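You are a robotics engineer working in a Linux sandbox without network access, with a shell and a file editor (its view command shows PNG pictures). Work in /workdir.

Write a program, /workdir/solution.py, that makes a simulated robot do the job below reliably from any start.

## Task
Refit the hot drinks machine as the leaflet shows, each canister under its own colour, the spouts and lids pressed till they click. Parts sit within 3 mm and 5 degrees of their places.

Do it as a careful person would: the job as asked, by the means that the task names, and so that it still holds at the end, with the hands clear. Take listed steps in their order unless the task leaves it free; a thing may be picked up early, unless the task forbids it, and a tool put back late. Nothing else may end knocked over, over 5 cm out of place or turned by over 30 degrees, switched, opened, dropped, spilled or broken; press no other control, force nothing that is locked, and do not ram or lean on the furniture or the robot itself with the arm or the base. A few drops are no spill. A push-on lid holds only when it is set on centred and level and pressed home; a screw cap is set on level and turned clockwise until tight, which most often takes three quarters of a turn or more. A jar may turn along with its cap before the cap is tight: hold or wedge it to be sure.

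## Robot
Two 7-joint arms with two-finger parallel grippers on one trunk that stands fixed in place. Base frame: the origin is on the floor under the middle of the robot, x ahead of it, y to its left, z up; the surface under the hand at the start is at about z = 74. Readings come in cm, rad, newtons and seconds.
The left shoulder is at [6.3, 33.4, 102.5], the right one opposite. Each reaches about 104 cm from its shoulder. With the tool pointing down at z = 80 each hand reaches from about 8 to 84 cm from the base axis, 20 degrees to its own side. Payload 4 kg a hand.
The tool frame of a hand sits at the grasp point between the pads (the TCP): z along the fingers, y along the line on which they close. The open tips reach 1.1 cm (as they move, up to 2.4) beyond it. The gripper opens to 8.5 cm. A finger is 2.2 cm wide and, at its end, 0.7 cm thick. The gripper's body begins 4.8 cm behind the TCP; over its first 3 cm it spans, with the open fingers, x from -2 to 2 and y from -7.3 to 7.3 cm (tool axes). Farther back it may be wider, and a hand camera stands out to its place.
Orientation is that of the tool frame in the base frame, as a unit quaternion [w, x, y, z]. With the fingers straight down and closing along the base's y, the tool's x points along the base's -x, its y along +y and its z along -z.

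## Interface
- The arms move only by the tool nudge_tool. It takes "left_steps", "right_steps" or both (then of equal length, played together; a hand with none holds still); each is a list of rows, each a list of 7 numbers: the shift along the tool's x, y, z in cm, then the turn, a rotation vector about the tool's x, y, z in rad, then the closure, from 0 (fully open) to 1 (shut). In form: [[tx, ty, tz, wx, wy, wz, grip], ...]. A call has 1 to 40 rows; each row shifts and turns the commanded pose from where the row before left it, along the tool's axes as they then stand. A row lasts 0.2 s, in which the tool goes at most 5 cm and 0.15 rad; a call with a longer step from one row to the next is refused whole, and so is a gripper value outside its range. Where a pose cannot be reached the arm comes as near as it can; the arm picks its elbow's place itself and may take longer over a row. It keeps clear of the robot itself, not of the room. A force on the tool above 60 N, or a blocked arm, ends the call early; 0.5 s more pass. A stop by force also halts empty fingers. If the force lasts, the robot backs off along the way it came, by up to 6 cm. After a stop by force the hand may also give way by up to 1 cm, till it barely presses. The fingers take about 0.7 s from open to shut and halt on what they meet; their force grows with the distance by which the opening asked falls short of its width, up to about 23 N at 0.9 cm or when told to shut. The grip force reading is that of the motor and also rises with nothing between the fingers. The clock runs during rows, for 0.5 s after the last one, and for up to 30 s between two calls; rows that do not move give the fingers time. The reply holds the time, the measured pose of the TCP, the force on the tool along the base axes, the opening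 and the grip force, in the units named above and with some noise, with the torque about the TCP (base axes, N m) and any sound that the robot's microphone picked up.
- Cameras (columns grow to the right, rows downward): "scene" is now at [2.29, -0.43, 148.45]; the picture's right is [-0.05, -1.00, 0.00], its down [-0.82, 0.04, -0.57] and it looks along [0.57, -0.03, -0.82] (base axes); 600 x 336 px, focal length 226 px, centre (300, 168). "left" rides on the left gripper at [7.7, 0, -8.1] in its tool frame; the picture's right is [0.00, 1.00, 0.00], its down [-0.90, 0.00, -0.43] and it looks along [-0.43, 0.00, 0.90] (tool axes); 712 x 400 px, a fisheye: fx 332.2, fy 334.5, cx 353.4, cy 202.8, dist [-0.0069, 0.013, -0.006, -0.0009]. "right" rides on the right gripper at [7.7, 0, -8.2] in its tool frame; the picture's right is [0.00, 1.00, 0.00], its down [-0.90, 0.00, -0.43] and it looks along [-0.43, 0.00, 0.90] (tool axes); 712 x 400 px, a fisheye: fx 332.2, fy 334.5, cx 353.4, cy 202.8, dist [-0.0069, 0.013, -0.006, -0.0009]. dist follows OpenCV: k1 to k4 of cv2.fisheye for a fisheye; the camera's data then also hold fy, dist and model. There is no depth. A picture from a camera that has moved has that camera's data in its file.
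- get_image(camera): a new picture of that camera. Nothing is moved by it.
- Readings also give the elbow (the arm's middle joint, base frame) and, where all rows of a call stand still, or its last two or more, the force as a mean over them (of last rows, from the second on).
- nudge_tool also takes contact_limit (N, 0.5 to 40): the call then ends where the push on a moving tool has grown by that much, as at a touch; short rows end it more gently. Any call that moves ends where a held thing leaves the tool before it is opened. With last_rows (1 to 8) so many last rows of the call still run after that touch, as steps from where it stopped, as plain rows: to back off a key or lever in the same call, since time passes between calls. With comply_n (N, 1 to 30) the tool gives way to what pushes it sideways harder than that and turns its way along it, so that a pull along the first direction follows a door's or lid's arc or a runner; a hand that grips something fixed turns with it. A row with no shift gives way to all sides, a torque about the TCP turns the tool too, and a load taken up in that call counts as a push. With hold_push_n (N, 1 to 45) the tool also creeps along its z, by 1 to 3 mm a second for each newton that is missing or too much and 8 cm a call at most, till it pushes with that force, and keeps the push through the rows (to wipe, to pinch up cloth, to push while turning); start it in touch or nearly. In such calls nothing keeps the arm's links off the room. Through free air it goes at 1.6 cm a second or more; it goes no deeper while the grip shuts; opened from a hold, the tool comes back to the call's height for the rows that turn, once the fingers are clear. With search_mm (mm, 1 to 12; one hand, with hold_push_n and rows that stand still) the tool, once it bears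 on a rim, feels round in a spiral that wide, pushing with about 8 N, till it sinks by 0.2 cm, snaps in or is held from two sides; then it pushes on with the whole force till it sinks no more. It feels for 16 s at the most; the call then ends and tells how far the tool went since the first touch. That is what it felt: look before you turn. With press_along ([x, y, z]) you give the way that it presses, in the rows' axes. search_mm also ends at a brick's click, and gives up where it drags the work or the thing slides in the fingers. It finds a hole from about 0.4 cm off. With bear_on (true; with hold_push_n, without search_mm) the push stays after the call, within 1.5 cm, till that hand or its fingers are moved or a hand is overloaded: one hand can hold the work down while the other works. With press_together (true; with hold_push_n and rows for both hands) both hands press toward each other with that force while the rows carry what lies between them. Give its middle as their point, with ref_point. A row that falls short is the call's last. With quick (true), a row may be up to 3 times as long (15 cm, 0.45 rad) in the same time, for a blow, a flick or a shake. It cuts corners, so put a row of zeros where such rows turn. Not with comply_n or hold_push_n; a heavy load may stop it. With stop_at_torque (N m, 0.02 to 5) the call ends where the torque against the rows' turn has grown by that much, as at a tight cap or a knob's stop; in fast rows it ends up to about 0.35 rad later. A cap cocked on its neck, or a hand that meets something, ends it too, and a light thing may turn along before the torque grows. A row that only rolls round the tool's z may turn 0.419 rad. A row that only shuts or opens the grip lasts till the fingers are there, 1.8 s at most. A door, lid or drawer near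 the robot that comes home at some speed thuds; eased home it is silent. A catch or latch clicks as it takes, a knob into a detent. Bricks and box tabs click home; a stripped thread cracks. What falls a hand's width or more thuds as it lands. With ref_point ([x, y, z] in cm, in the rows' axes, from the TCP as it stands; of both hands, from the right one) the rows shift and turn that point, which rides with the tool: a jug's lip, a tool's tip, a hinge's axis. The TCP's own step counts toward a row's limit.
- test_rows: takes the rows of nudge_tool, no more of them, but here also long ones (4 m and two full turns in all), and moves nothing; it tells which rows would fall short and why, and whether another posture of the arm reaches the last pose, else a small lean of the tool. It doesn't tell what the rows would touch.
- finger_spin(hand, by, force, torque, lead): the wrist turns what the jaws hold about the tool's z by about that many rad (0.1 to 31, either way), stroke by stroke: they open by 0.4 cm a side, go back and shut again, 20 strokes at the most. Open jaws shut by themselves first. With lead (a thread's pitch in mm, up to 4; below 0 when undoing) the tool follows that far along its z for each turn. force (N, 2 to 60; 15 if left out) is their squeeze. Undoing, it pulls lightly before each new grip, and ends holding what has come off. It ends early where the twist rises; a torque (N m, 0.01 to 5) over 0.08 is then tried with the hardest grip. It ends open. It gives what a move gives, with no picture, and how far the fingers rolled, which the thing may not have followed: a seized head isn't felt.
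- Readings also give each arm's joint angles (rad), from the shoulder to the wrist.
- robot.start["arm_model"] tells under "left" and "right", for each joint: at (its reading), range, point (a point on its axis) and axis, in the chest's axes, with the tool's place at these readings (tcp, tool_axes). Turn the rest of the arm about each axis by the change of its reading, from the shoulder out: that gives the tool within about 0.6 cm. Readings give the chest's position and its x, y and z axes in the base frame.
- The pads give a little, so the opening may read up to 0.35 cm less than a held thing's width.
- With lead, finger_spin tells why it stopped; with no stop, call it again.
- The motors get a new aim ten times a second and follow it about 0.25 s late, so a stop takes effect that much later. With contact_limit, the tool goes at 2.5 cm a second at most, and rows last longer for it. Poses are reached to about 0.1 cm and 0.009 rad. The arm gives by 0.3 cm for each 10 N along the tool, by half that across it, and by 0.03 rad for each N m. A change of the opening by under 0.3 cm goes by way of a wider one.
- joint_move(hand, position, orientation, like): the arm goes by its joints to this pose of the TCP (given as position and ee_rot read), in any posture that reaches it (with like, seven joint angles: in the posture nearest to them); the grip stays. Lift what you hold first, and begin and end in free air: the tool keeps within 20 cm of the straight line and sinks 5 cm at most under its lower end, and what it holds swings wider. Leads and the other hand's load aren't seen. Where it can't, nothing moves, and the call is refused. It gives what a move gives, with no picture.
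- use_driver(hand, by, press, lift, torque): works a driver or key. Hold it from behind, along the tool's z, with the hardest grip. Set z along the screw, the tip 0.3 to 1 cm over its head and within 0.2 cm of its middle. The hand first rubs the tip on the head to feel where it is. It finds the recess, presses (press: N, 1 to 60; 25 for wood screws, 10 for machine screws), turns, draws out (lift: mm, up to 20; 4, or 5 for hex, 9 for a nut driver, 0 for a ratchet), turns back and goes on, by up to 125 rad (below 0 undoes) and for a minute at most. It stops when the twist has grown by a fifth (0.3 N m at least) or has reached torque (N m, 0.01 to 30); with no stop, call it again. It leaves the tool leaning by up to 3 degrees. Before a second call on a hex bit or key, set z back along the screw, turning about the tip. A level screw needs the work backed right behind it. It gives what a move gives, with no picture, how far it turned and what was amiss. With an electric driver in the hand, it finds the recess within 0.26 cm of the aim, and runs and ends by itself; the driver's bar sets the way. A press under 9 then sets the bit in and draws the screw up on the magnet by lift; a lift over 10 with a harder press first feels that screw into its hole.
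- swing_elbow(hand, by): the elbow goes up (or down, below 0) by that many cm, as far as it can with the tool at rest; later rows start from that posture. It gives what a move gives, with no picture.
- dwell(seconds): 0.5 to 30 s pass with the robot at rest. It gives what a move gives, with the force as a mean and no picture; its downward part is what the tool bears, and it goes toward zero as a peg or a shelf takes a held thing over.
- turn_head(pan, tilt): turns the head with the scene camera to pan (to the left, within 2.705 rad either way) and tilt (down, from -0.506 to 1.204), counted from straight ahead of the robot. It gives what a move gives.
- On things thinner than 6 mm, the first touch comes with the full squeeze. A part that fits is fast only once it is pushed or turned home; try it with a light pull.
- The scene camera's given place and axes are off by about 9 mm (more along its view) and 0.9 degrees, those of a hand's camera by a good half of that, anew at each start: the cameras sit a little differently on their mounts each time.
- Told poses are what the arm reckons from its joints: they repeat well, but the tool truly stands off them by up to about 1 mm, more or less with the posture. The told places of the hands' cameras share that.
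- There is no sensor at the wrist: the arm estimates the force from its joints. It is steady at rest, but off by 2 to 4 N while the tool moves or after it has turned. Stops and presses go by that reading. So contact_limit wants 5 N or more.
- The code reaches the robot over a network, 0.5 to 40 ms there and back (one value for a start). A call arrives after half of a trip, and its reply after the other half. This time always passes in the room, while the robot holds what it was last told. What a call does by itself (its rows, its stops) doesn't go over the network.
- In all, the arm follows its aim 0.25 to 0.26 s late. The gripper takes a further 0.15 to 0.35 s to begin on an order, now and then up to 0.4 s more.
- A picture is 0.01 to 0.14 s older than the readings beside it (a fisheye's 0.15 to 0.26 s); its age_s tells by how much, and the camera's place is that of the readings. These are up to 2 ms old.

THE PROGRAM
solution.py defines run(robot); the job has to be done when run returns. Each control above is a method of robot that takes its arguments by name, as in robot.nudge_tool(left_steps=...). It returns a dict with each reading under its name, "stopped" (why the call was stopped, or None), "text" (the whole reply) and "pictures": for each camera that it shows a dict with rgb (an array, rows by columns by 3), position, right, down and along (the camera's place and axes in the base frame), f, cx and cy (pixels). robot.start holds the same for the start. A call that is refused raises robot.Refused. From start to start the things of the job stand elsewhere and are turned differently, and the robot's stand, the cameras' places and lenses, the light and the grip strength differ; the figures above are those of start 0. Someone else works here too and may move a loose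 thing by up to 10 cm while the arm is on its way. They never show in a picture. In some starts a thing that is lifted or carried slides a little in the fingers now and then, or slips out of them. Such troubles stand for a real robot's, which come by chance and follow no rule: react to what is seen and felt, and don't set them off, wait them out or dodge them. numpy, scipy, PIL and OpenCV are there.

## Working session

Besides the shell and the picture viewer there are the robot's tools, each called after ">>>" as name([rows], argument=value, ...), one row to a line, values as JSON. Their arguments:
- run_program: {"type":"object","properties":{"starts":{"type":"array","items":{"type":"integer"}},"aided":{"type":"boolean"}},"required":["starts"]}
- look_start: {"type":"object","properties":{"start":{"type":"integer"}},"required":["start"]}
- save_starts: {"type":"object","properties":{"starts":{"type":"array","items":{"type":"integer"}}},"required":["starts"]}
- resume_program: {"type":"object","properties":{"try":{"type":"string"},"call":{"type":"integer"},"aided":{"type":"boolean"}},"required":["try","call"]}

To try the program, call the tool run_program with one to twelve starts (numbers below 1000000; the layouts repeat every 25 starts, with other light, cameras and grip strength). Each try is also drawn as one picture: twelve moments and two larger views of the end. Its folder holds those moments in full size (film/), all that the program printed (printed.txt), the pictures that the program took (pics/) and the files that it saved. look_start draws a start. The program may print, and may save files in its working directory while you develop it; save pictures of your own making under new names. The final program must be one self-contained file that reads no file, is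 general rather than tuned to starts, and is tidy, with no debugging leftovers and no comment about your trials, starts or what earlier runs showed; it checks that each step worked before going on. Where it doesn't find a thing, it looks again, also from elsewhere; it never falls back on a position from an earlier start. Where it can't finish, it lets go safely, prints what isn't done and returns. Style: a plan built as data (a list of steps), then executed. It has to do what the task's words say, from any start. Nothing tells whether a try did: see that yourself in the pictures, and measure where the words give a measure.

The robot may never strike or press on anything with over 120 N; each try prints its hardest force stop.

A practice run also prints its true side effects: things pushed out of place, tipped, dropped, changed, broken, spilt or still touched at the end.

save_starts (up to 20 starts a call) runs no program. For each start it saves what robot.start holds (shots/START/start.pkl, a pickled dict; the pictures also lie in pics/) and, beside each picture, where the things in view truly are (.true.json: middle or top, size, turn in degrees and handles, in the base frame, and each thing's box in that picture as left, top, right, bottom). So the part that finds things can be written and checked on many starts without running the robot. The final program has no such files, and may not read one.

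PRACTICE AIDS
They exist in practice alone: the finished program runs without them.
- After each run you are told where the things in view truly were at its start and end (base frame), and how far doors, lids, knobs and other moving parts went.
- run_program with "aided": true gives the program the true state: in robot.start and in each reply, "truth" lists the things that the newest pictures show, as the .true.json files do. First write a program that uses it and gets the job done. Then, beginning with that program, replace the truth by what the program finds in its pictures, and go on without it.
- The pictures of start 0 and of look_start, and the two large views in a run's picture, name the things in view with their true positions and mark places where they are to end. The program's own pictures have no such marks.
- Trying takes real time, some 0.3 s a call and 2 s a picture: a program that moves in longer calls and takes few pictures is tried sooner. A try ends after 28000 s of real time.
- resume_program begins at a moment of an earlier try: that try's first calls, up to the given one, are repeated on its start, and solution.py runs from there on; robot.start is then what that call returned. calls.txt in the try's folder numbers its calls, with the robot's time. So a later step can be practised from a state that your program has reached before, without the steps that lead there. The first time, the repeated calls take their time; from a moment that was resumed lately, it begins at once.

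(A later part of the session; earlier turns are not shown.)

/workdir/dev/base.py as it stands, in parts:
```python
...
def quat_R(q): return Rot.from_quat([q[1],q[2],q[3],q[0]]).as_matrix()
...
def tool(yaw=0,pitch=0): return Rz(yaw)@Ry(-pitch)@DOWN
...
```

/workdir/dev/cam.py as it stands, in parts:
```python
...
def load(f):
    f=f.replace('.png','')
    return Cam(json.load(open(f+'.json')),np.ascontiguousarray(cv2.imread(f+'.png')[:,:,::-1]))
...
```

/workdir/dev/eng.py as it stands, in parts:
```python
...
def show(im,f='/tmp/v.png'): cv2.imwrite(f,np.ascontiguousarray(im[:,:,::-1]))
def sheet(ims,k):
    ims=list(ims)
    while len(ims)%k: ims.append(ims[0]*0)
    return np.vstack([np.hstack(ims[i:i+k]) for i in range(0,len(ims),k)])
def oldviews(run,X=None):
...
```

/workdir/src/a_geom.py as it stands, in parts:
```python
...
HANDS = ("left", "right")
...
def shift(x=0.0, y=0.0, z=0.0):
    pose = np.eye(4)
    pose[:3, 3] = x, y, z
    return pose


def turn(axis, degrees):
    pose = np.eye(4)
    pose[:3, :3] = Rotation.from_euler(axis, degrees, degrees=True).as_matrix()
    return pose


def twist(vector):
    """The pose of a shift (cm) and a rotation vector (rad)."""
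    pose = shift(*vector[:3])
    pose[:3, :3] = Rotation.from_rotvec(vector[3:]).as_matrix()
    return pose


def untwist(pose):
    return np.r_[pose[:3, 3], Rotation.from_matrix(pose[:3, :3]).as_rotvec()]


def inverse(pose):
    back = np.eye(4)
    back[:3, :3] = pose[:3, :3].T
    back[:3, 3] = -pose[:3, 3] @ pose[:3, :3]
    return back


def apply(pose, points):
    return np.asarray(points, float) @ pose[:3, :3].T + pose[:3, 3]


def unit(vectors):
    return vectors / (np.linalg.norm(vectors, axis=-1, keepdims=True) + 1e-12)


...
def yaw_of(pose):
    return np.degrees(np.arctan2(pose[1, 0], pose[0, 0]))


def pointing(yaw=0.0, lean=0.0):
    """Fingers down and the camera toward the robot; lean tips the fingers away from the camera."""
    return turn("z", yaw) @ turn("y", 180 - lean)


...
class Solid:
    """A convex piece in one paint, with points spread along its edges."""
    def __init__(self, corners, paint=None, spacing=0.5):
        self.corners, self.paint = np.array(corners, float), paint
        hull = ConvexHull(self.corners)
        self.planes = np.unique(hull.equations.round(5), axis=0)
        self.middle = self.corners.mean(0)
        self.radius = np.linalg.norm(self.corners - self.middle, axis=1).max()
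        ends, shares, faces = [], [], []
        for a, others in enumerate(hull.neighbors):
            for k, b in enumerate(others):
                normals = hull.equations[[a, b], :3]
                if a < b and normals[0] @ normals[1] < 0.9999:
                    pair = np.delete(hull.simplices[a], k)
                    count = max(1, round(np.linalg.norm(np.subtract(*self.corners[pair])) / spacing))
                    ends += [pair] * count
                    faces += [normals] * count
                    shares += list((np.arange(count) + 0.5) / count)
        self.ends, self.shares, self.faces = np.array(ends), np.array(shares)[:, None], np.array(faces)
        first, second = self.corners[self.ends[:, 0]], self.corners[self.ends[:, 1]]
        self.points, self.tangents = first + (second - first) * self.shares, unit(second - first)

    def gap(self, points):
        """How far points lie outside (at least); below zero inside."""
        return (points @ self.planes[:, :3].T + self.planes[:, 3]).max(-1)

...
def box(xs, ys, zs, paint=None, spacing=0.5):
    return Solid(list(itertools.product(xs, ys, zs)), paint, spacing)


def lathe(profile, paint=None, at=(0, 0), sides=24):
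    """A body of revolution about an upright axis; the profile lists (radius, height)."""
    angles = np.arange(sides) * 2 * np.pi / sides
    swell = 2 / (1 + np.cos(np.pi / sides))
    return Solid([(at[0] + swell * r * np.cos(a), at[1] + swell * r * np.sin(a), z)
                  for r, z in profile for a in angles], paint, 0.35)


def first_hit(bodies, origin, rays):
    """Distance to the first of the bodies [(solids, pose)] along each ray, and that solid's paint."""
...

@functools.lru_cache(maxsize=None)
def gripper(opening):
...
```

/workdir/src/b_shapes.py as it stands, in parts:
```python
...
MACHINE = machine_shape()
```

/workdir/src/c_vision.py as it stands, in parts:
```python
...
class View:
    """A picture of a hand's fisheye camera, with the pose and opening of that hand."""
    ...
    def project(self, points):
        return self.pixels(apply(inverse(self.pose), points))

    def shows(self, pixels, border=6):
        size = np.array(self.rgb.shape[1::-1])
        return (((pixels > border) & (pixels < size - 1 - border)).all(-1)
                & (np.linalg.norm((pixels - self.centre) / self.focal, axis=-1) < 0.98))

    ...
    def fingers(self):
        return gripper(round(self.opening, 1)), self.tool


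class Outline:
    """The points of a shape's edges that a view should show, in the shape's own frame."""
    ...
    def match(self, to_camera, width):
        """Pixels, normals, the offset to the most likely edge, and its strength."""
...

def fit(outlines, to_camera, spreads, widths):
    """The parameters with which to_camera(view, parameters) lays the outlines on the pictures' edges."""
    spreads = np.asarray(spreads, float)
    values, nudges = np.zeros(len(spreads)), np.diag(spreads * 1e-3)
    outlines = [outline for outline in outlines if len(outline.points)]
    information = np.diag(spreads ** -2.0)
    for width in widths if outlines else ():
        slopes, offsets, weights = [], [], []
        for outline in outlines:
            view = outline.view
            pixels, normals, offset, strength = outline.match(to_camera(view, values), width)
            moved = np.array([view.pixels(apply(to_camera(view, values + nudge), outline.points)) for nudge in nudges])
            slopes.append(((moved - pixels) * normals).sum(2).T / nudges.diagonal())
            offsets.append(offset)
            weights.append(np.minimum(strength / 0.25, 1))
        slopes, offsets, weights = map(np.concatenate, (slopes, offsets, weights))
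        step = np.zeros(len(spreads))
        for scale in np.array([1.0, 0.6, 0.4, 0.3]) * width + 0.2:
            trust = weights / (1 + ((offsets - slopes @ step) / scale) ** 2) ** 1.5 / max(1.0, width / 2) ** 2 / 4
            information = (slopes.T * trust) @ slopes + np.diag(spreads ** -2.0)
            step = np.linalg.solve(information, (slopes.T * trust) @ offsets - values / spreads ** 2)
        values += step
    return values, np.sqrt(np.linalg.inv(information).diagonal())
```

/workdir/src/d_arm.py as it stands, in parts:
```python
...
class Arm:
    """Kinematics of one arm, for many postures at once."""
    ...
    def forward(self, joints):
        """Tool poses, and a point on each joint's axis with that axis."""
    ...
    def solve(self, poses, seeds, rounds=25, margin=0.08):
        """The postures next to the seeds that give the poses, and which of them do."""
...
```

```bash
cd /workdir; cat >> src/c_vision.py <<'E'


def support(outlines, pose):
    """The share of the outlines' points that lie on an edge of their kind, and the number of points."""
    hits = [np.zeros(0)]
    for outline in outlines:
        if len(outline.points):
            _, _, offset, strength = outline.match(inverse(outline.view.pose) @ pose, 1.5)
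            hits.append(np.minimum(strength / 0.1, 1) * np.exp(-0.5 * (offset / 1.3) ** 4))
    hits = np.concatenate(hits)
    return hits.sum() / (len(hits) + 5), len(hits)


def refine(solids, pose, views, spreads, widths, others=()):
    """The pose of a shape fitted to the views; spreads bound its shift and turn along the base's axes."""
    spreads = np.asarray(spreads, float)
    free, start = np.flatnonzero(spreads), pose

    def placed(values):
        change = np.zeros(6)
        change[free] = values
        return shift(*start[:3, 3]) @ twist(change) @ shift(*-start[:3, 3]) @ start

    values = np.zeros(len(free))
    for stage in widths:
        outlines = [Outline(solids, pose, view, others) for view in views]
        values = fit(outlines, lambda view, values: inverse(view.pose) @ placed(values), spreads[free], stage, values)
        pose = placed(values)
    return (pose, *support(outlines, pose))


# ---------------------------------------------------------------- coarse search

CELL = 0.4


def ramp(values, low, high):
    return np.clip((values - low) / (high - low), 0, 1)


def cues(view, table):
    """For each paint, how much each pixel looks like it, judged against the table top's colour."""
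    rgb = view.rgb.astype(np.float32) + 6
    sample = rgb[::4, ::4][table]
    sample = sample[sample.sum(1) >= np.median(sample.sum(1))]
    red, green, blue = np.log(rgb / np.median(sample, 0)).transpose(2, 0, 1)
    light = (red + green + blue) / 3
    plain = ramp(abs(red - blue) + abs(2 * green - red - blue), 0.75, 0.45)
    return {"black": ramp(light, -0.4, -0.8) * plain,
            "steel": ramp(blue - red, 0.02, 0.1) * ramp(light, -0.8, -0.6) * plain,
            "blue": ramp(blue - red, 0.4, 0.7) * ramp(blue - green, 0.15, 0.3),
            "yellow": ramp(green - blue, 0.3, 0.55),
            "red": ramp(red - green, 0.35, 0.6) * ramp(green - blue, 0.2, 0.05),
            "green": ramp(green - red, 0.15, 0.35) * ramp(green - blue, -0.05, 0.05),
            "teal": ramp(green - red, 0.2, 0.4) * ramp(abs(green - blue), 0.3, 0.2),
            "powder": ramp(red - blue, 0.12, 0.28) * ramp(red - green, 0.06, 0.14) * ramp(green - blue, 0.45, 0.3)}


def stencil(solids, pose, paints):
    """What a shape shows from above: for each paint and height, weights inside (+) and around (-) it."""
    corners = apply(pose, np.concatenate([solid.corners for solid in solids if solid.paint in paints]))
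    half = int((np.hypot(*corners[:, :2].T).max() + 1.6) / CELL)
    grid = (np.mgrid[-half:half + 1, -half:half + 1].reshape(2, -1).T) * CELL
    depth, met = first_hit([(solids, pose)], np.array([0, 0, 5000.0]), unit(np.c_[grid, np.full(len(grid), -5000)]))
    height, met = (5000 - depth).reshape(2 * half + 1, -1), met.reshape(2 * half + 1, -1)
    layers = []
    for paint in paints:
        inside = met == paint
        if inside.any():
            away, nearest = ndimage.distance_transform_edt(~inside, CELL, return_indices=True)
            around = (away > 0.45) & (away < 1.4)
            level = np.round(height[tuple(nearest)] - 0.2)
            weights = (inside / inside.sum() - around / around.sum()) / len(paints)
            layers += [(paint, z, np.float32(weights * (level == z))) for z in np.unique(level[inside])]
    return layers


class Chart:
    """A stretch of the table, with the paints that the views show at any height over it."""

    def __init__(self, views, xs, ys, table, bodies=()):
        self.views, self.table, self.layers = views, table, {}
        self.grid = np.stack(np.meshgrid(np.arange(*xs, CELL), np.arange(*ys, CELL), indexing="ij"), -1)
        self.cues, self.depths = [], []
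        for view in views:
            rays = view.rays()
            depth = first_hit([view.fingers(), *bodies], view.pose[:3, 3], rays.reshape(-1, 3))[0]
            depth = ndimage.minimum_filter(depth.reshape(rays.shape[:2]), 3)
            self.depths.append(depth)
            self.cues.append(cues(view, np.isinf(depth) & (rays[..., 2] < -0.6) & (rays @ view.pose[:3, 2] > 0.6)))

    def layer(self, paint, height):
        if height not in self.layers:
            points = np.dstack([self.grid, np.full(self.grid.shape[:2], self.table + height)])
            self.layers[height] = {}
            sums, total = {}, 1e-3
            for view, maps, depth in zip(self.views, self.cues, self.depths):
                pixels, way = np.float32(view.project(points)), points - view.pose[:3, 3]
                reach = np.linalg.norm(way, axis=-1)
                free = cv2.remap(np.float32(np.minimum(depth, 999)), pixels / 4, None, cv2.INTER_NEAREST) > reach - 1
                weight = view.shows(pixels) * free * (way[..., 2] / reach) ** 6 * (40 / reach)
                total = total + weight
                for name, cue in maps.items():
                    sums[name] = sums.get(name, 0) + weight * cv2.remap(cue, pixels, None, cv2.INTER_LINEAR)
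            self.layers[height] = {name: np.float32(value / total) for name, value in sums.items()}
        return self.layers[height][paint]

    def search(self, layers, yaws, count):
        """The places and turns at which the stencil fits best, as (score, pose on the table)."""
        scores = []
        for yaw in yaws:
            score = 0
            for paint, height, weights in layers:
                middle = (len(weights) - 1) / 2
                turned = cv2.warpAffine(weights, cv2.getRotationMatrix2D((middle, middle), yaw, 1), weights.shape)
                score = score + cv2.filter2D(self.layer(paint, height), -1, turned, borderType=cv2.BORDER_CONSTANT)
            scores.append(score)
        best, which = np.max(scores, 0), np.argmax(scores, 0)
        peaks = np.argwhere((best == ndimage.maximum_filter(best, 11)) & (best > 0.1))
        peaks = sorted(map(tuple, peaks), key=lambda peak: -best[peak])[:count]
        return [(best[peak], shift(*self.grid[peak], self.table) @ turn("z", yaws[which[peak]])) for peak in peaks]
E
python3 - <<'E'
p='/workdir/src/c_vision.py'; s=open(p).read()
s=s.replace('''    def shows(self''','''    def rays(self):
        """The directions in which every fourth pixel of every fourth row looks."""
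        rows, columns = np.mgrid[:self.rgb.shape[0]:4, :self.rgb.shape[1]:4]
        flat = (np.dstack([columns, rows]) - self.centre) / self.focal
        angle = np.linalg.norm(flat, axis=-1, keepdims=True)
        return np.dstack([unit(flat) * np.sin(angle), np.cos(angle)]) @ self.pose[:3, :3].T

    def shows(self''')
s=s.replace('''def fit(outlines, to_camera, spreads, widths):''','''def fit(outlines, to_camera, spreads, widths, values):''')
s=s.replace('''    values, nudges = np.zeros(len(spreads)), np.diag(spreads * 1e-3)''','''    nudges = np.diag(spreads * 1e-3)''')
s=s.replace('''    information = np.diag(spreads ** -2.0)
    for width''','''    for width''').replace('''        values += step
    return values, np.sqrt(np.linalg.inv(information).diagonal())''','''        values = values + step
    return values''')
open(p,'w').write(s)
E
cat >> dev/eng.py <<'E'
def pose_of(d,h):
    P=shift(*d[h+'_position']); P[:3,:3]=quat_R(d[h+'_ee_rot']); return P
def startviews(s):
    d=pickle.load(open(f'/workdir/shots/{s}/start.pkl','rb'))
    return [View(d['pictures'][h],h,pose_of(d,h),d[h+'_grip_width']) for h in HANDS]
E
cat > /tmp/t.py <<'E'
import sys,time; sys.path.insert(0,'/workdir/dev')
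from eng import *
L=stencil(MACHINE,np.eye(4),('black',)); print([(p,z,w.shape,w[w>0].sum()) for p,z,w in L])
for s in range(25):
    t=time.time(); out=[]
    for v in startviews(s):
        c=Chart([v],(25,85),(-70,70),74)
        row=[]
        for sc,P in c.search(L,np.arange(-30,31,6),3):
            Q,q,n=refine(MACHINE,P,[v],(1,1,1,.015,.015,.05),((10,7,5),(4,3,2,1.5)))
            row.append(f'{sc:.2f} ({Q[0,3]:.1f},{Q[1,3]:.1f},{Q[2,3]:.1f},{yaw_of(Q):.0f}) q{q:.2f}')
        out.append(' '.join(row))
    print(s,' || '.join(out),round(time.time()-t,1))
E
OMP_NUM_THREADS=1 python3 /tmp/t.py
```

```text
[('black', np.float64(2.0), (93, 93), np.float32(0.33333334)), ('black', np.float64(20.0), (93, 93), np.float32(0.6666667))]
0 0.48 (51.9,0.4,72.9,0) q0.90 0.21 (51.7,9.2,73.1,0) q0.38 0.19 (49.2,20.3,74.0,27) q0.16 || 0.47 (51.6,0.1,74.0,0) q0.90 0.22 (33.4,-10.2,74.4,-1) q0.22 0.21 (55.5,6.6,73.6,1) q0.25 1.3
1 0.33 (51.2,-0.7,74.7,-0) q0.84 0.26 (32.1,24.2,74.7,-0) q0.21 0.23 (51.9,31.2,74.4,9) q0.15 || 0.35 (51.9,-0.2,73.0,0) q0.94 0.23 (43.8,-5.2,73.6,-1) q0.12 0.23 (48.1,-30.2,73.9,19) q0.09 1.2
2 0.65 (41.9,15.0,73.9,0) q0.91 0.32 (41.9,6.4,74.0,0) q0.42 0.31 (40.5,45.3,74.6,-1) q0.16 || 0.46 (41.2,14.6,73.9,-0) q0.89 0.23 (70.3,2.4,74.5,-32) q0.16 0.22 (44.7,21.4,74.1,-2) q0.17 1.2
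3 0.42 (51.6,24.9,73.6,-0) q0.85 0.24 (50.8,7.4,74.4,-27) q0.17 0.24 (52.7,42.5,74.7,-11) q0.14 || 0.38 (51.5,24.1,74.6,1) q0.87 0.24 (49.6,4.4,74.7,-27) q0.15 0.23 (53.6,41.0,74.2,-12) q0.24 1.2
4 0.54 (61.4,14.4,74.2,-0) q0.92 0.24 (61.9,-3.7,73.8,1) q0.23 0.23 (63.4,20.5,73.3,-0) q0.22 || 0.33 (61.4,14.6,73.9,1) q0.89 0.23 (54.6,5.9,73.6,1) q0.20 0.23 (65.1,22.8,74.1,1) q0.29 1.2
5 0.53 (51.4,-1.0,74.1,-0) q0.91 0.29 (50.2,17.8,74.8,6) q0.15 0.24 (47.2,30.8,73.9,19) q0.14 || 0.32 (51.5,0.7,74.7,0) q0.88 0.24 (59.2,-5.2,74.1,23) q0.12 0.22 (63.8,35.5,74.2,-1) q0.24 1.2
6 0.51 (46.0,10.3,73.9,-0) q0.90 0.25 (36.6,40.3,74.0,-6) q0.15 0.24 (50.7,41.1,74.0,5) q0.18 || 0.40 (46.6,9.3,74.0,0) q0.87 0.23 (51.0,16.6,73.9,-1) q0.19 0.23 (37.6,1.4,74.4,-12) q0.17 1.2
7 0.61 (41.3,35.2,74.0,-0) q0.95 0.25 (34.0,58.2,75.0,-7) q0.16 0.23 (57.3,8.2,74.0,10) q0.28 || 0.36 (40.8,35.2,74.6,0) q0.91 0.23 (57.9,25.8,74.3,-20) q0.17 0.20 (60.1,32.5,74.5,-11) q0.17 1.2
8 0.37 (56.2,-5.1,75.4,-0) q0.90 0.27 (36.8,26.7,72.2,0) q0.18 0.26 (58.1,11.8,74.0,-12) q0.11 || 0.51 (56.7,-5.2,74.3,-0) q0.91 0.24 (32.2,14.6,73.3,-1) q0.18 0.23 (32.2,8.0,73.7,1) q0.18 1.2
9 0.46 (56.6,-9.7,74.1,0) q0.90 0.26 (56.5,20.6,74.4,-1) q0.16 0.24 (52.9,16.0,72.8,10) q0.11 || 0.48 (57.6,-9.7,73.9,-0) q0.94 0.24 (58.1,8.1,74.3,-1) q0.23 0.24 (46.6,-18.4,74.7,-11) q0.16 1.3
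10 0.46 (56.4,10.3,74.3,0) q0.92 0.23 (59.1,23.4,73.2,13) q0.15 0.21 (56.6,-7.8,74.0,0) q0.24 || 0.45 (56.7,10.2,73.5,-0) q0.90 0.21 (53.7,-8.6,75.0,-14) q0.20 0.21 (58.5,26.6,74.0,-13) q0.20 1.2
11 0.40 (56.7,-5.8,74.5,-0) q0.89 0.24 (34.8,26.4,73.6,12) q0.14 0.24 (59.5,-8.1,73.8,-27) q0.21 || 0.40 (57.5,-5.2,74.2,0) q0.87 0.24 (61.6,-5.2,74.3,0) q0.36 0.22 (61.5,18.2,74.1,-4) q0.15 1.2
12 0.40 (51.5,-4.6,73.3,-0) q0.89 0.24 (32.8,25.4,75.6,-1) q0.19 0.24 (53.6,3.1,74.0,7) q0.17 || 0.39 (52.1,-5.7,73.6,-0) q0.88 0.24 (78.2,6.5,73.9,-2) q0.34 0.23 (55.8,0.3,74.5,2) q0.18 1.2
13 0.51 (51.7,5.9,73.2,0) q0.87 0.23 (45.2,-22.1,75.2,-0) q0.08 0.23 (50.8,23.9,74.7,-1) q0.15 || 0.44 (51.8,4.1,73.7,-0) q0.85 0.25 (51.6,22.0,74.2,2) q0.18 0.23 (44.7,-21.9,73.9,-3) q0.12 1.2
14 0.40 (56.4,-0.9,74.1,-1) q0.86 0.24 (56.2,17.6,74.3,7) q0.10 0.24 (53.4,-19.2,74.3,-16) q0.14 || 0.39 (57.2,0.0,73.4,0) q0.87 0.24 (56.8,18.0,73.7,3) q0.23 0.24 (82.4,-12.9,73.7,-23) q0.19 1.2
15 0.48 (56.2,0.1,73.2,-0) q0.89 0.26 (32.8,29.6,74.2,-0) q0.21 0.24 (69.0,19.7,75.6,8) q0.16 || 0.32 (56.4,0.0,74.3,1) q0.84 0.21 (65.2,3.5,74.6,27) q0.19 0.21 (51.6,19.4,74.2,31) q0.18 1.2
16 0.37 (51.2,-4.4,74.7,-1) q0.92 0.25 (57.4,5.7,74.1,-13) q0.13 0.23 (58.0,-6.9,74.2,-26) q0.23 || 0.40 (51.0,-5.3,74.6,0) q0.86 0.23 (59.7,24.3,73.4,-1) q0.24 0.21 (57.1,5.0,74.1,-13) q0.18 1.2
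17 0.49 (46.5,9.7,74.9,-1) q0.95 0.21 (80.6,21.0,74.2,2) q0.11 0.20 (61.9,34.2,73.6,-0) q0.10 || 0.42 (45.7,10.0,74.4,1) q0.89 0.20 (61.2,51.7,73.9,31) q0.25 0.20 (59.5,49.7,74.0,13) q0.25 1.1
18 0.35 (56.6,19.8,74.2,-1) q0.87 0.25 (59.0,45.0,73.9,-0) q0.20 0.24 (60.9,44.9,74.0,-1) q0.17 || 0.35 (56.0,20.0,75.1,-0) q0.89 0.22 (63.8,7.3,74.4,29) q0.16 0.22 (81.4,57.3,73.7,17) q0.23 1.1
19 0.56 (56.9,-0.1,74.8,-0) q0.92 0.30 (62.5,-0.2,74.6,-1) q0.32 0.26 (34.4,30.3,74.4,6) q0.13 || 0.60 (56.3,0.3,73.4,-0) q0.91 0.23 (56.1,-8.7,73.6,-0) q0.38 0.23 (34.5,8.5,73.4,14) q0.17 1.2
20 0.46 (51.8,-24.3,73.1,0) q0.89 0.26 (56.4,-25.9,74.0,-25) q0.19 0.24 (48.2,-43.4,74.2,-22) q0.14 || 0.31 (51.5,-25.7,74.3,1) q0.77 0.27 (83.1,-15.6,74.3,25) q0.29 0.24 (51.7,-9.2,74.1,-1) q0.22 1.1
21 0.35 (51.1,0.1,72.8,-0) q0.84 0.24 (53.0,29.9,74.3,5) q0.17 0.23 (57.1,10.6,73.9,-12) q0.18 || 0.54 (51.3,-0.1,73.8,-0) q0.90 0.21 (50.3,6.3,74.7,28) q0.14 0.21 (83.7,-2.1,74.4,23) q0.14 1.2
22 0.65 (60.9,14.7,74.0,-0) q0.94 0.24 (40.9,44.5,74.3,-0) q0.21 0.23 (60.6,32.7,74.2,-1) q0.17 || 0.36 (61.6,14.8,74.9,-0) q0.87 0.22 (69.0,16.8,74.3,19) q0.17 0.21 (68.3,52.7,74.1,-29) q0.29 1.2
23 0.62 (42.0,15.1,73.8,-0) q0.92 0.25 (42.0,23.9,73.9,-0) q0.38 0.24 (42.0,23.9,73.8,-0) q0.38 || 0.57 (41.8,14.9,74.1,-1) q0.90 0.23 (64.7,34.3,74.2,-1) q0.27 0.22 (41.8,23.4,74.2,-0) q0.43 1.2
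24 0.43 (57.2,20.0,74.2,-0) q0.91 0.24 (55.6,39.5,74.7,20) q0.16 0.23 (57.1,29.0,74.4,-1) q0.35 || 0.40 (57.2,20.1,74.5,-0) q0.89 0.24 (60.5,21.9,72.8,25) q0.25 0.23 (58.4,37.5,75.1,-5) q0.29 1.2
```

```bash
cd /workdir/dev; cat > /tmp/t.py <<'E'
import sys,time; sys.path.insert(0,'/workdir/dev')
from eng import *
def ortho(v,z,xs=(-15,45),ys=(-60,60),s=6):
    X,Y=np.meshgrid(np.arange(xs[1],xs[0],-1/s),np.arange(ys[1],ys[0],-1/s),indexing='ij')
    px=np.float32(v.project(np.dstack([X,Y,X*0+z]))); im=cv2.remap(v.rgb,px,None,cv2.INTER_LINEAR); im=(255*(im/255.)**.6).astype(np.uint8)
    for x in range(xs[0],xs[1],5):
        cv2.putText(im,str(x),(0,(xs[1]-x)*s+4),0,.4,(255,0,0))
        for y in range(ys[0],ys[1],5): cv2.circle(im,((ys[1]-y)*s,(xs[1]-x)*s),1,(255,0,0),-1)
    for y in range(ys[0],ys[1],10): cv2.putText(im,str(y),((ys[1]-y)*s-8,12),0,.4,(255,0,0))
    return im
V=[startviews(8)[1],startviews(21)[0],startviews(7)[0]]+oldviews('009_start0')
show(sheet([ortho(v,89.6) for v in V],2))
E
OMP_NUM_THREADS=1 python3 /tmp/t.py
```

```text
(no output)
```

View /tmp/v.png

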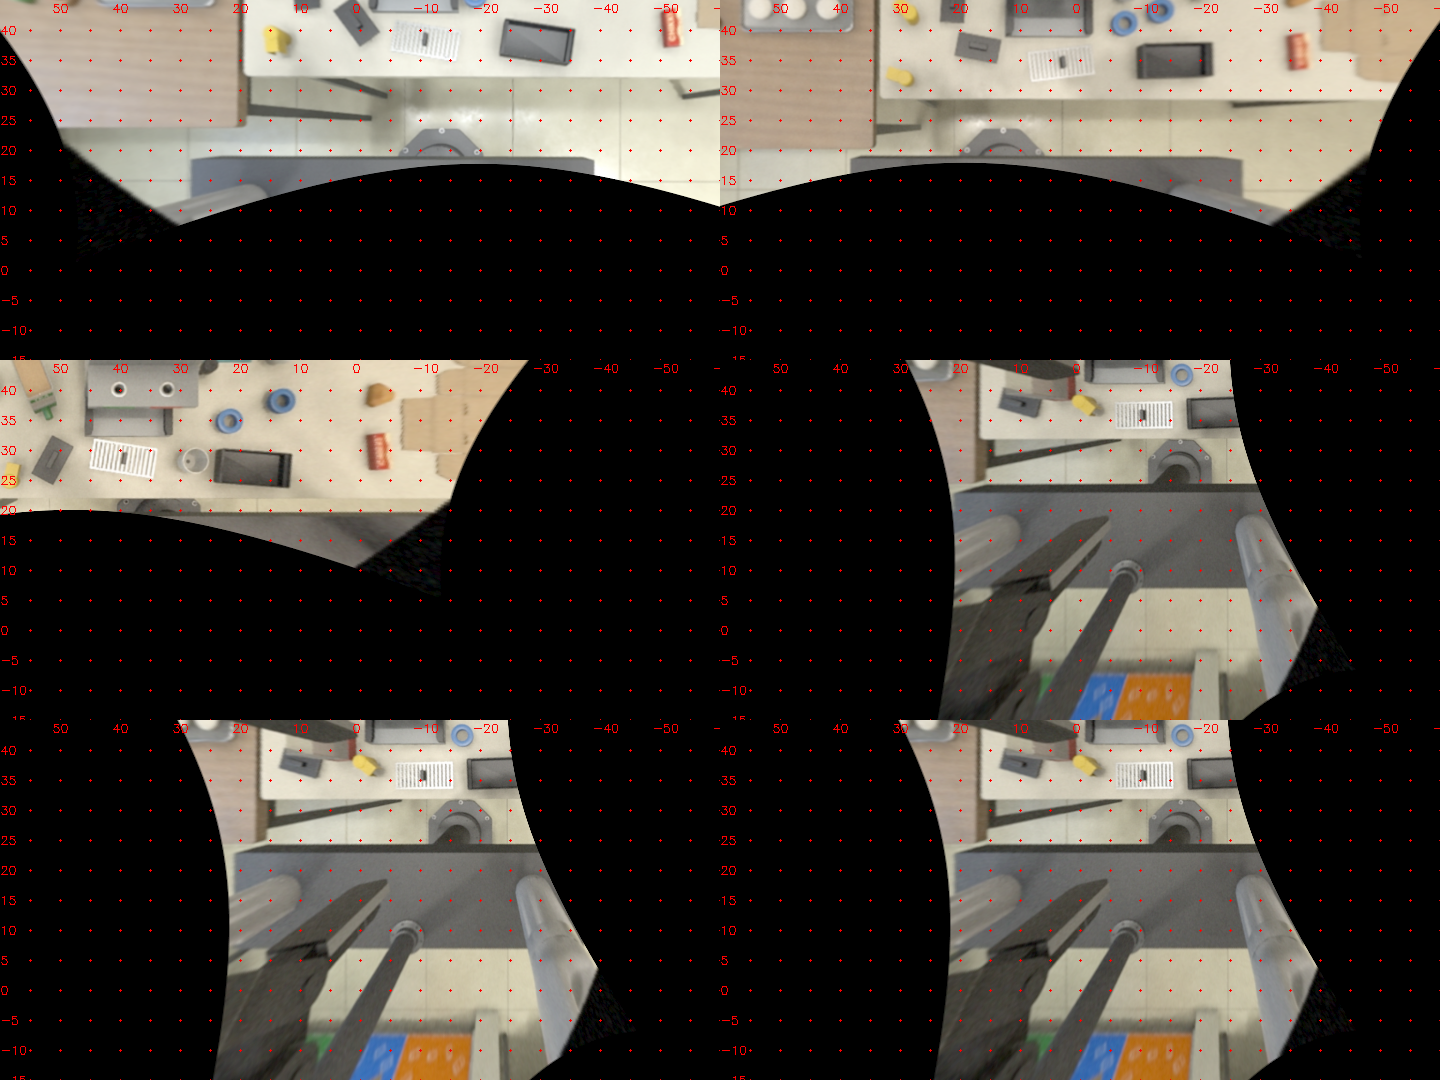

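```bash
cd /workdir; df -h . | tail -1; python3 - <<'E'
p='/workdir/src/a_geom.py'; s=open(p).read()
i=s.index('@functools.lru_cache'); s=s[:i].rstrip()+'\n'
s=s.replace('''def pointing(''','''def heading_of(tool):
    return np.degrees(np.arctan2(-tool[0, 1], tool[1, 1]))


def wrap(degrees):
    return (degrees + 180) % 360 - 180


def pointing(''').replace('def pointing(yaw=0.0, lean=0.0):','def pointing(heading=0.0, lean=0.0):').replace('return turn("z", yaw) @ turn("y", 180 - lean)','return turn("z", heading) @ turn("y", 180 - lean)')
s=s.replace('''        self.middle = self.corners.mean(0)''','''        self.triangles = self.corners[hull.simplices]
        self.middle = self.corners.mean(0)''')
s+='''

def skin(solids, spacing, radius=0.0):
    """Balls (x, y, z, radius) that cover the solids' faces."""
    points = [solid.corners for solid in solids]
    for solid in solids:
        for triangle in solid.triangles:
            count = int(np.linalg.norm(triangle - np.roll(triangle, 1, 0), axis=1).max() / spacing * 1.5) + 1
            shares = np.array([(i, j, count - i - j) for i in range(count + 1) for j in range(count + 1 - i)])
            points.append(shares @ triangle / count)
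    corners, points = np.concatenate(points[:len(solids)]), np.concatenate(points)
    kept = np.unique(np.floor(points / spacing), axis=0, return_index=True)[1]
    points = np.r_[corners[::1 + len(corners) // 100], points[kept]]
    return np.c_[points, np.full(len(points), radius)]


def carried(balls, poses):
    """The balls at each of the poses."""
    poses = np.reshape(poses, (-1, 4, 4))
    points = balls[:, :3] @ poses[:, :3, :3].transpose(0, 2, 1) + poses[:, None, :3, 3]
    return np.dstack([points, np.broadcast_to(balls[:, 3], points.shape[:2])])


def clearance(balls, bodies, enough=3.0):
    """For each set of balls, the least gap to the bodies [(solids, pose)], counted up to enough."""
    least = np.full(len(balls), enough)
    low, high = (balls[..., :3] - balls[..., 3:]).min(1) - enough, (balls[..., :3] + balls[..., 3:]).max(1) + enough
    for solids, pose in bodies:
        for solid in solids:
            corners = apply(pose, solid.corners)
            first, last = corners.min(0), corners.max(0)
            sets = np.flatnonzero(((low < last) & (high > first)).all(1))
            if len(sets):
                near = balls[sets]
                rough = np.maximum(first - near[..., :3], near[..., :3] - last).max(2) - near[..., 3]
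                which = np.nonzero(rough < least[sets, None])
                gaps = solid.gap(apply(inverse(pose), near[which][:, :3])) - near[which][:, 3]
                np.minimum.at(least, sets[which[0]], np.maximum(gaps, rough[which]))
    return least
'''
open(p,'w').write(s)
E
cat >> src/b_shapes.py <<'E'

# ---------------------------------------------------------------- the hand, in the tool frame

CAMERA = np.array([7.7, 0.0, -8.1])
WIDEST = 8.5
HAND_BODY = [box((-2, 2), (-4.2, 4.2), (-8.5, -4.7)), lathe([(3.2, -8), (3.8, -10), (3.8, -14)], sides=12),
             box((-5.5, -3.2), (-2, 2), (-12, -8)), box((6.4, 9.9), (-1.7, 1.7), (-11.8, -7.9)),
             box((3, 8), (-1.2, 1.2), (-14, -10.5)), box((-4, 8.5), (-4.7, 4.7), (-21, -14))]


def fingertip(opening):
    """How far the fingertips reach beyond the TCP."""
    return np.sqrt(5.75 ** 2 - (opening / 2 - 0.57) ** 2) - 3.3


@functools.lru_cache(maxsize=None)
def gripper(opening):
    """Pads, finger roots and linkages, with the jaws that wide."""
    half, tip = opening / 2, fingertip(opening)
    crank = np.arcsin(3.7 / 5.75) - np.arcsin((half - 0.57) / 5.75) - 0.12
    out, back = 3.06 + 3.17 * np.cos(crank), -8.35 + 3.17 * np.sin(crank)
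    pieces = ((1.1, [(half, tip), (half + 0.75, tip), (half + 1.5, tip - 2.4), (half + 1.5, tip - 3.8),
                     (half, tip - 3.8)]),
              (1.45, [(half + 0.2, tip - 3.7), (half + 1.6, tip - 3.4), (half + 3.2, tip - 4.7),
                      (half + 3.0, tip - 5.7), (half + 0.2, tip - 5.0)]),
              (2.0, [(half + 0.1, tip - 4.1), (half + 1.3, tip - 3.9), (half + 3.2, tip - 5.0),
                     (out + 1.0, back + 0.6), (out + 0.8, back - 0.9), (3.0, -9.4), (0.6, -7.6)]))
    return [Solid([(x, side * y, z) for x in (-width, width) for y, z in outline], spacing=2)
            for width, outline in pieces for side in (-1, 1)]


@functools.lru_cache(maxsize=None)
def hand_balls(opening):
    """The whole hand up to the wrist as balls; the bulky pieces get a margin."""
    pieces = gripper(opening)
    wrist = [(0, 0, z, 5.5) for z in (-22, -25, -28, -31)]
    return np.r_[skin(pieces[:2], 0.8), skin(pieces[2:], 1.3, 0.1), skin(HAND_BODY[:3], 1.3, 0.15),
                 skin(HAND_BODY[3:], 2.0, 0.5), wrist]
E
cat >> src/d_arm.py <<'E'

    def track(self, poses, joints):
        """The postures that the arm passes through along the poses; None if it can't follow them."""
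        postures = []
        for pose in poses:
            (joints,), (reached,) = self.solve(pose, joints, 8, 0.02)
            if not reached or joints[3] < 0.25:
                return None
            postures.append(joints)
        return np.array(postures)

    def guess(self, poses):
        """Postures with the elbow up for the poses, and which of them reach."""
        poses = np.reshape(poses, (-1, 4, 4))
        wrists = poses[:, :3, 3] - 31 * poses[:, :3, 2] - self.points[1]
        bearing = np.arctan2(wrists[:, 1], wrists[:, 0])
        roll = np.radians(wrap(np.array([heading_of(pose) for pose in poses]) - np.degrees(bearing) + 180))
        seeds = np.tile([0, 0.4, 0, 1.5, 0, 1.2, 0], (len(poses), 1))
        seeds[:, 0], seeds[:, 6] = -self.side * bearing, -self.side * roll
        joints, reached = self.solve(poses, seeds)
        return joints, reached & (joints[:, 3] > 0.3)

    def links(self, joints):
        """Balls along the arm from its foot to the wrist, for each posture."""
        points = self.forward(joints)[1]
        ends = [points[:, 1] - (0, 0, 28), points[:, 1], points[:, 3], points[:, 5]]
        spots = np.stack([a + (b - a) * share for a, b in zip(ends, ends[1:]) for share in np.arange(1, 8) / 7], 1)
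        return np.dstack([spots, np.full(spots.shape[:2], 6.0)])


class Trouble(Exception):
    """Something didn't go as planned."""


class Hand:
    """One arm with its gripper and camera: its last readings, and the calls that move it."""

    def __init__(self, robot, name):
        self.robot, self.name, self.arm = robot, name, Arm(robot.start, name)
        self.closure, self.mount, self.clicked = 0.0, np.zeros(6), False
        self.read(robot.start)

    def read(self, reply):
        self.pose = shift(*reply[self.name + "_position"])
        self.pose[:3, :3] = Rotation.from_quat(np.roll(reply[self.name + "_ee_rot"], -1)).as_matrix()
        self.joints = np.array(reply[self.name + "_joint angles"])
        self.opening = reply[self.name + "_grip_width"]
        self.force = np.array(reply[self.name + "_force"])
        self.clicked |= any(word in str(reply.get("heard")) for word in ("snap", "click"))
        return reply.get("stopped")

    def rows(self, poses):
        return [[*untwist(inverse(a) @ b).tolist(), self.closure] for a, b in zip([self.pose, *poses], poses)]

    def follow(self, poses, rest=2, **guards):
        """Goes through the poses and comes to rest; returns why it stopped early, if it did."""
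        rows = self.rows(list(poses)) + [[0.0] * 6 + [self.closure]] * rest
        for first in range(0, len(rows), 40):
            stopped = self.read(self.robot.nudge_tool(**{self.name + "_steps": rows[first:first + 40]}, **guards))
            if stopped:
                return stopped
        return None

    def can_follow(self, poses):
        sparse = list(poses)[::-1][::1 + len(poses) // 40][::-1]
        return "fall short" not in self.robot.test_rows(**{self.name + "_steps": self.rows(sparse)})["text"]

    def set_jaws(self, opening):
        closure = float(np.clip(1 - opening / WIDEST, 0, 1))
        if closure != self.closure:
            self.closure = closure
            self.follow([], 1)

    def take_posture(self, joints):
        pose = self.arm.forward(joints)[0][0]
        self.read(self.robot.joint_move(hand=self.name, position=pose[:3, 3].tolist(), like=list(joints),
                                        orientation=np.roll(Rotation.from_matrix(pose[:3, :3]).as_quat(), 1).tolist()))

    def view(self, reply=None):
        picture = (reply or self.robot.get_image(camera=self.name))["pictures"][self.name]
        view = View(picture, self.name, self.pose, self.opening)
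        view.pose = view.told @ twist(self.mount)
        return view


def sweep(start, goal, corners=(), spin=None, stride=4.0):
    """Poses from start to goal by way of the corners, turning about the vertical by spin degrees."""
    spin = wrap(heading_of(goal) - heading_of(start)) if spin is None else spin
    rest = untwist(inverse(turn("z", spin) @ start) @ goal)[3:]
    points = np.array([start[:3, 3], *corners, goal[:3, 3]])
    lengths = np.linalg.norm(np.diff(points, axis=0), axis=1)
    shares = np.linalg.norm(np.diff(points[:, :2], axis=0), axis=1)
    shares[len(shares) // 2] += 1e-3
    shares /= shares.sum()
    angle = np.radians(abs(spin)) + np.linalg.norm(rest)
    counts = np.ceil(np.maximum(lengths / stride, shares * angle / min(0.13, stride / 20))).astype(int)
    marks = np.concatenate([leg + np.arange(1, count + 1) / count for leg, count in enumerate(np.maximum(counts, 1))])
    done = np.interp(marks, range(len(points)), np.r_[0, shares.cumsum()])[:, None]
    poses = np.tile(np.eye(4), (len(marks), 1, 1))
    poses[:, :3, :3] = (Rotation.from_rotvec(done * (0, 0, np.radians(spin))).as_matrix() @ start[:3, :3]
                        @ Rotation.from_rotvec(done * rest).as_matrix())
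    poses[:, :3, 3] = np.array([np.interp(marks, range(len(points)), column) for column in points.T]).T
    return poses
E
cat > /tmp/t.py <<'E'
import sys,time; sys.path.insert(0,'/workdir/dev')
from eng import *
d=pickle.load(open(f'/workdir/shots/0/start.pkl','rb'))
print(len(hand_balls(8.5)))
for h in HANDS:
    A=Arm(d,h); s=A.side
    P=np.array([shift(x,s*y,90)@pointing(yaw,lean) for x,y in((40,0),(70,30),(30,60),(50,-20)) for yaw in range(-180,180,30) for lean in (0,30,-30)])
    t=time.time(); q,ok=A.guess(P); print(ok.mean(),time.time()-t,np.round(abs(q[ok][:,[2,4]]).max(0),2)); print(np.round(q[:9],2))
    t=time.time(); S=sweep(P[0],P[40]); r=A.track(S,q[0]); print(len(S),time.time()-t,r is not None)
    t=time.time(); c=clearance(carried(hand_balls(8.5),P),[(MACHINE,shift(52,0,74))]); print(time.time()-t,np.round(c[:36],1))
E
OMP_NUM_THREADS=1 python3 /tmp/t.py
```

```text
/dev/vda        252G  1.7G   80G   2% /
877
0.8333333333333334 0.06499481201171875 [0.7  1.05]
[[ 0.77  0.53  0.    1.64 -0.    0.97 -0.77]
 [ 0.56  0.84 -0.06  1.19 -0.25  1.56 -0.55]
 [ 1.3   0.44  0.33  2.02  0.65  0.52 -1.56]
 [ 0.77  0.53  0.    1.64 -0.    0.97 -1.29]
 [ 0.41  0.72 -0.13  1.44 -0.38  1.28 -0.88]
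 [ 1.25  0.57  0.23  1.76  0.52  0.91 -1.92]
 [ 0.77  0.53  0.    1.64 -0.    0.97 -1.81]
 [ 0.29  0.59 -0.22  1.73 -0.51  0.93 -1.2 ]
 [ 1.14  0.71  0.15  1.47  0.38  1.26 -2.23]]
11 0.030240535736083984 False
0.0493006706237793 [3.  1.4 3.  3.  2.5 3.  3.  3.  3.  3.  3.  3.  3.  3.  3.  3.  3.  3.
 3.  3.  3.  3.  3.  3.  3.  3.  3.  3.  3.  3.  3.  3.  3.  3.  2.5 3. ]
0.8333333333333334 0.06975865364074707 [0.71 1.04]
[[ 0.77  0.53  0.    1.64 -0.    0.97 -0.77]
 [ 0.56  0.84 -0.06  1.19 -0.25  1.55 -0.55]
 [ 1.3   0.44  0.33  2.02  0.65  0.52 -1.56]
 [ 0.77  0.53  0.    1.64 -0.    0.97 -0.24]
 [ 0.7   0.91 -0.01  1.03 -0.09  1.71 -0.18]
 [ 1.14  0.34  0.32  2.18  0.41  0.15 -0.72]
 [ 0.77  0.53  0.    1.64 -0.    0.97  0.28]
 [ 0.86  0.91  0.05  1.04  0.08  1.71  0.22]
 [ 0.36  0.37 -0.35  2.16 -0.42  0.16  0.78]]
11 0.02879023551940918 False
0.044115304946899414 [3.  1.4 3.  3.  2.5 3.  3.  3.  3.  3.  3.  3.  3.  3.  3.  3.  3.  3.
 3.  3.  3.  3.  3.  3.  3.  3.  3.  3.  3.  3.  3.  3.  3.  3.  2.5 3. ]
```

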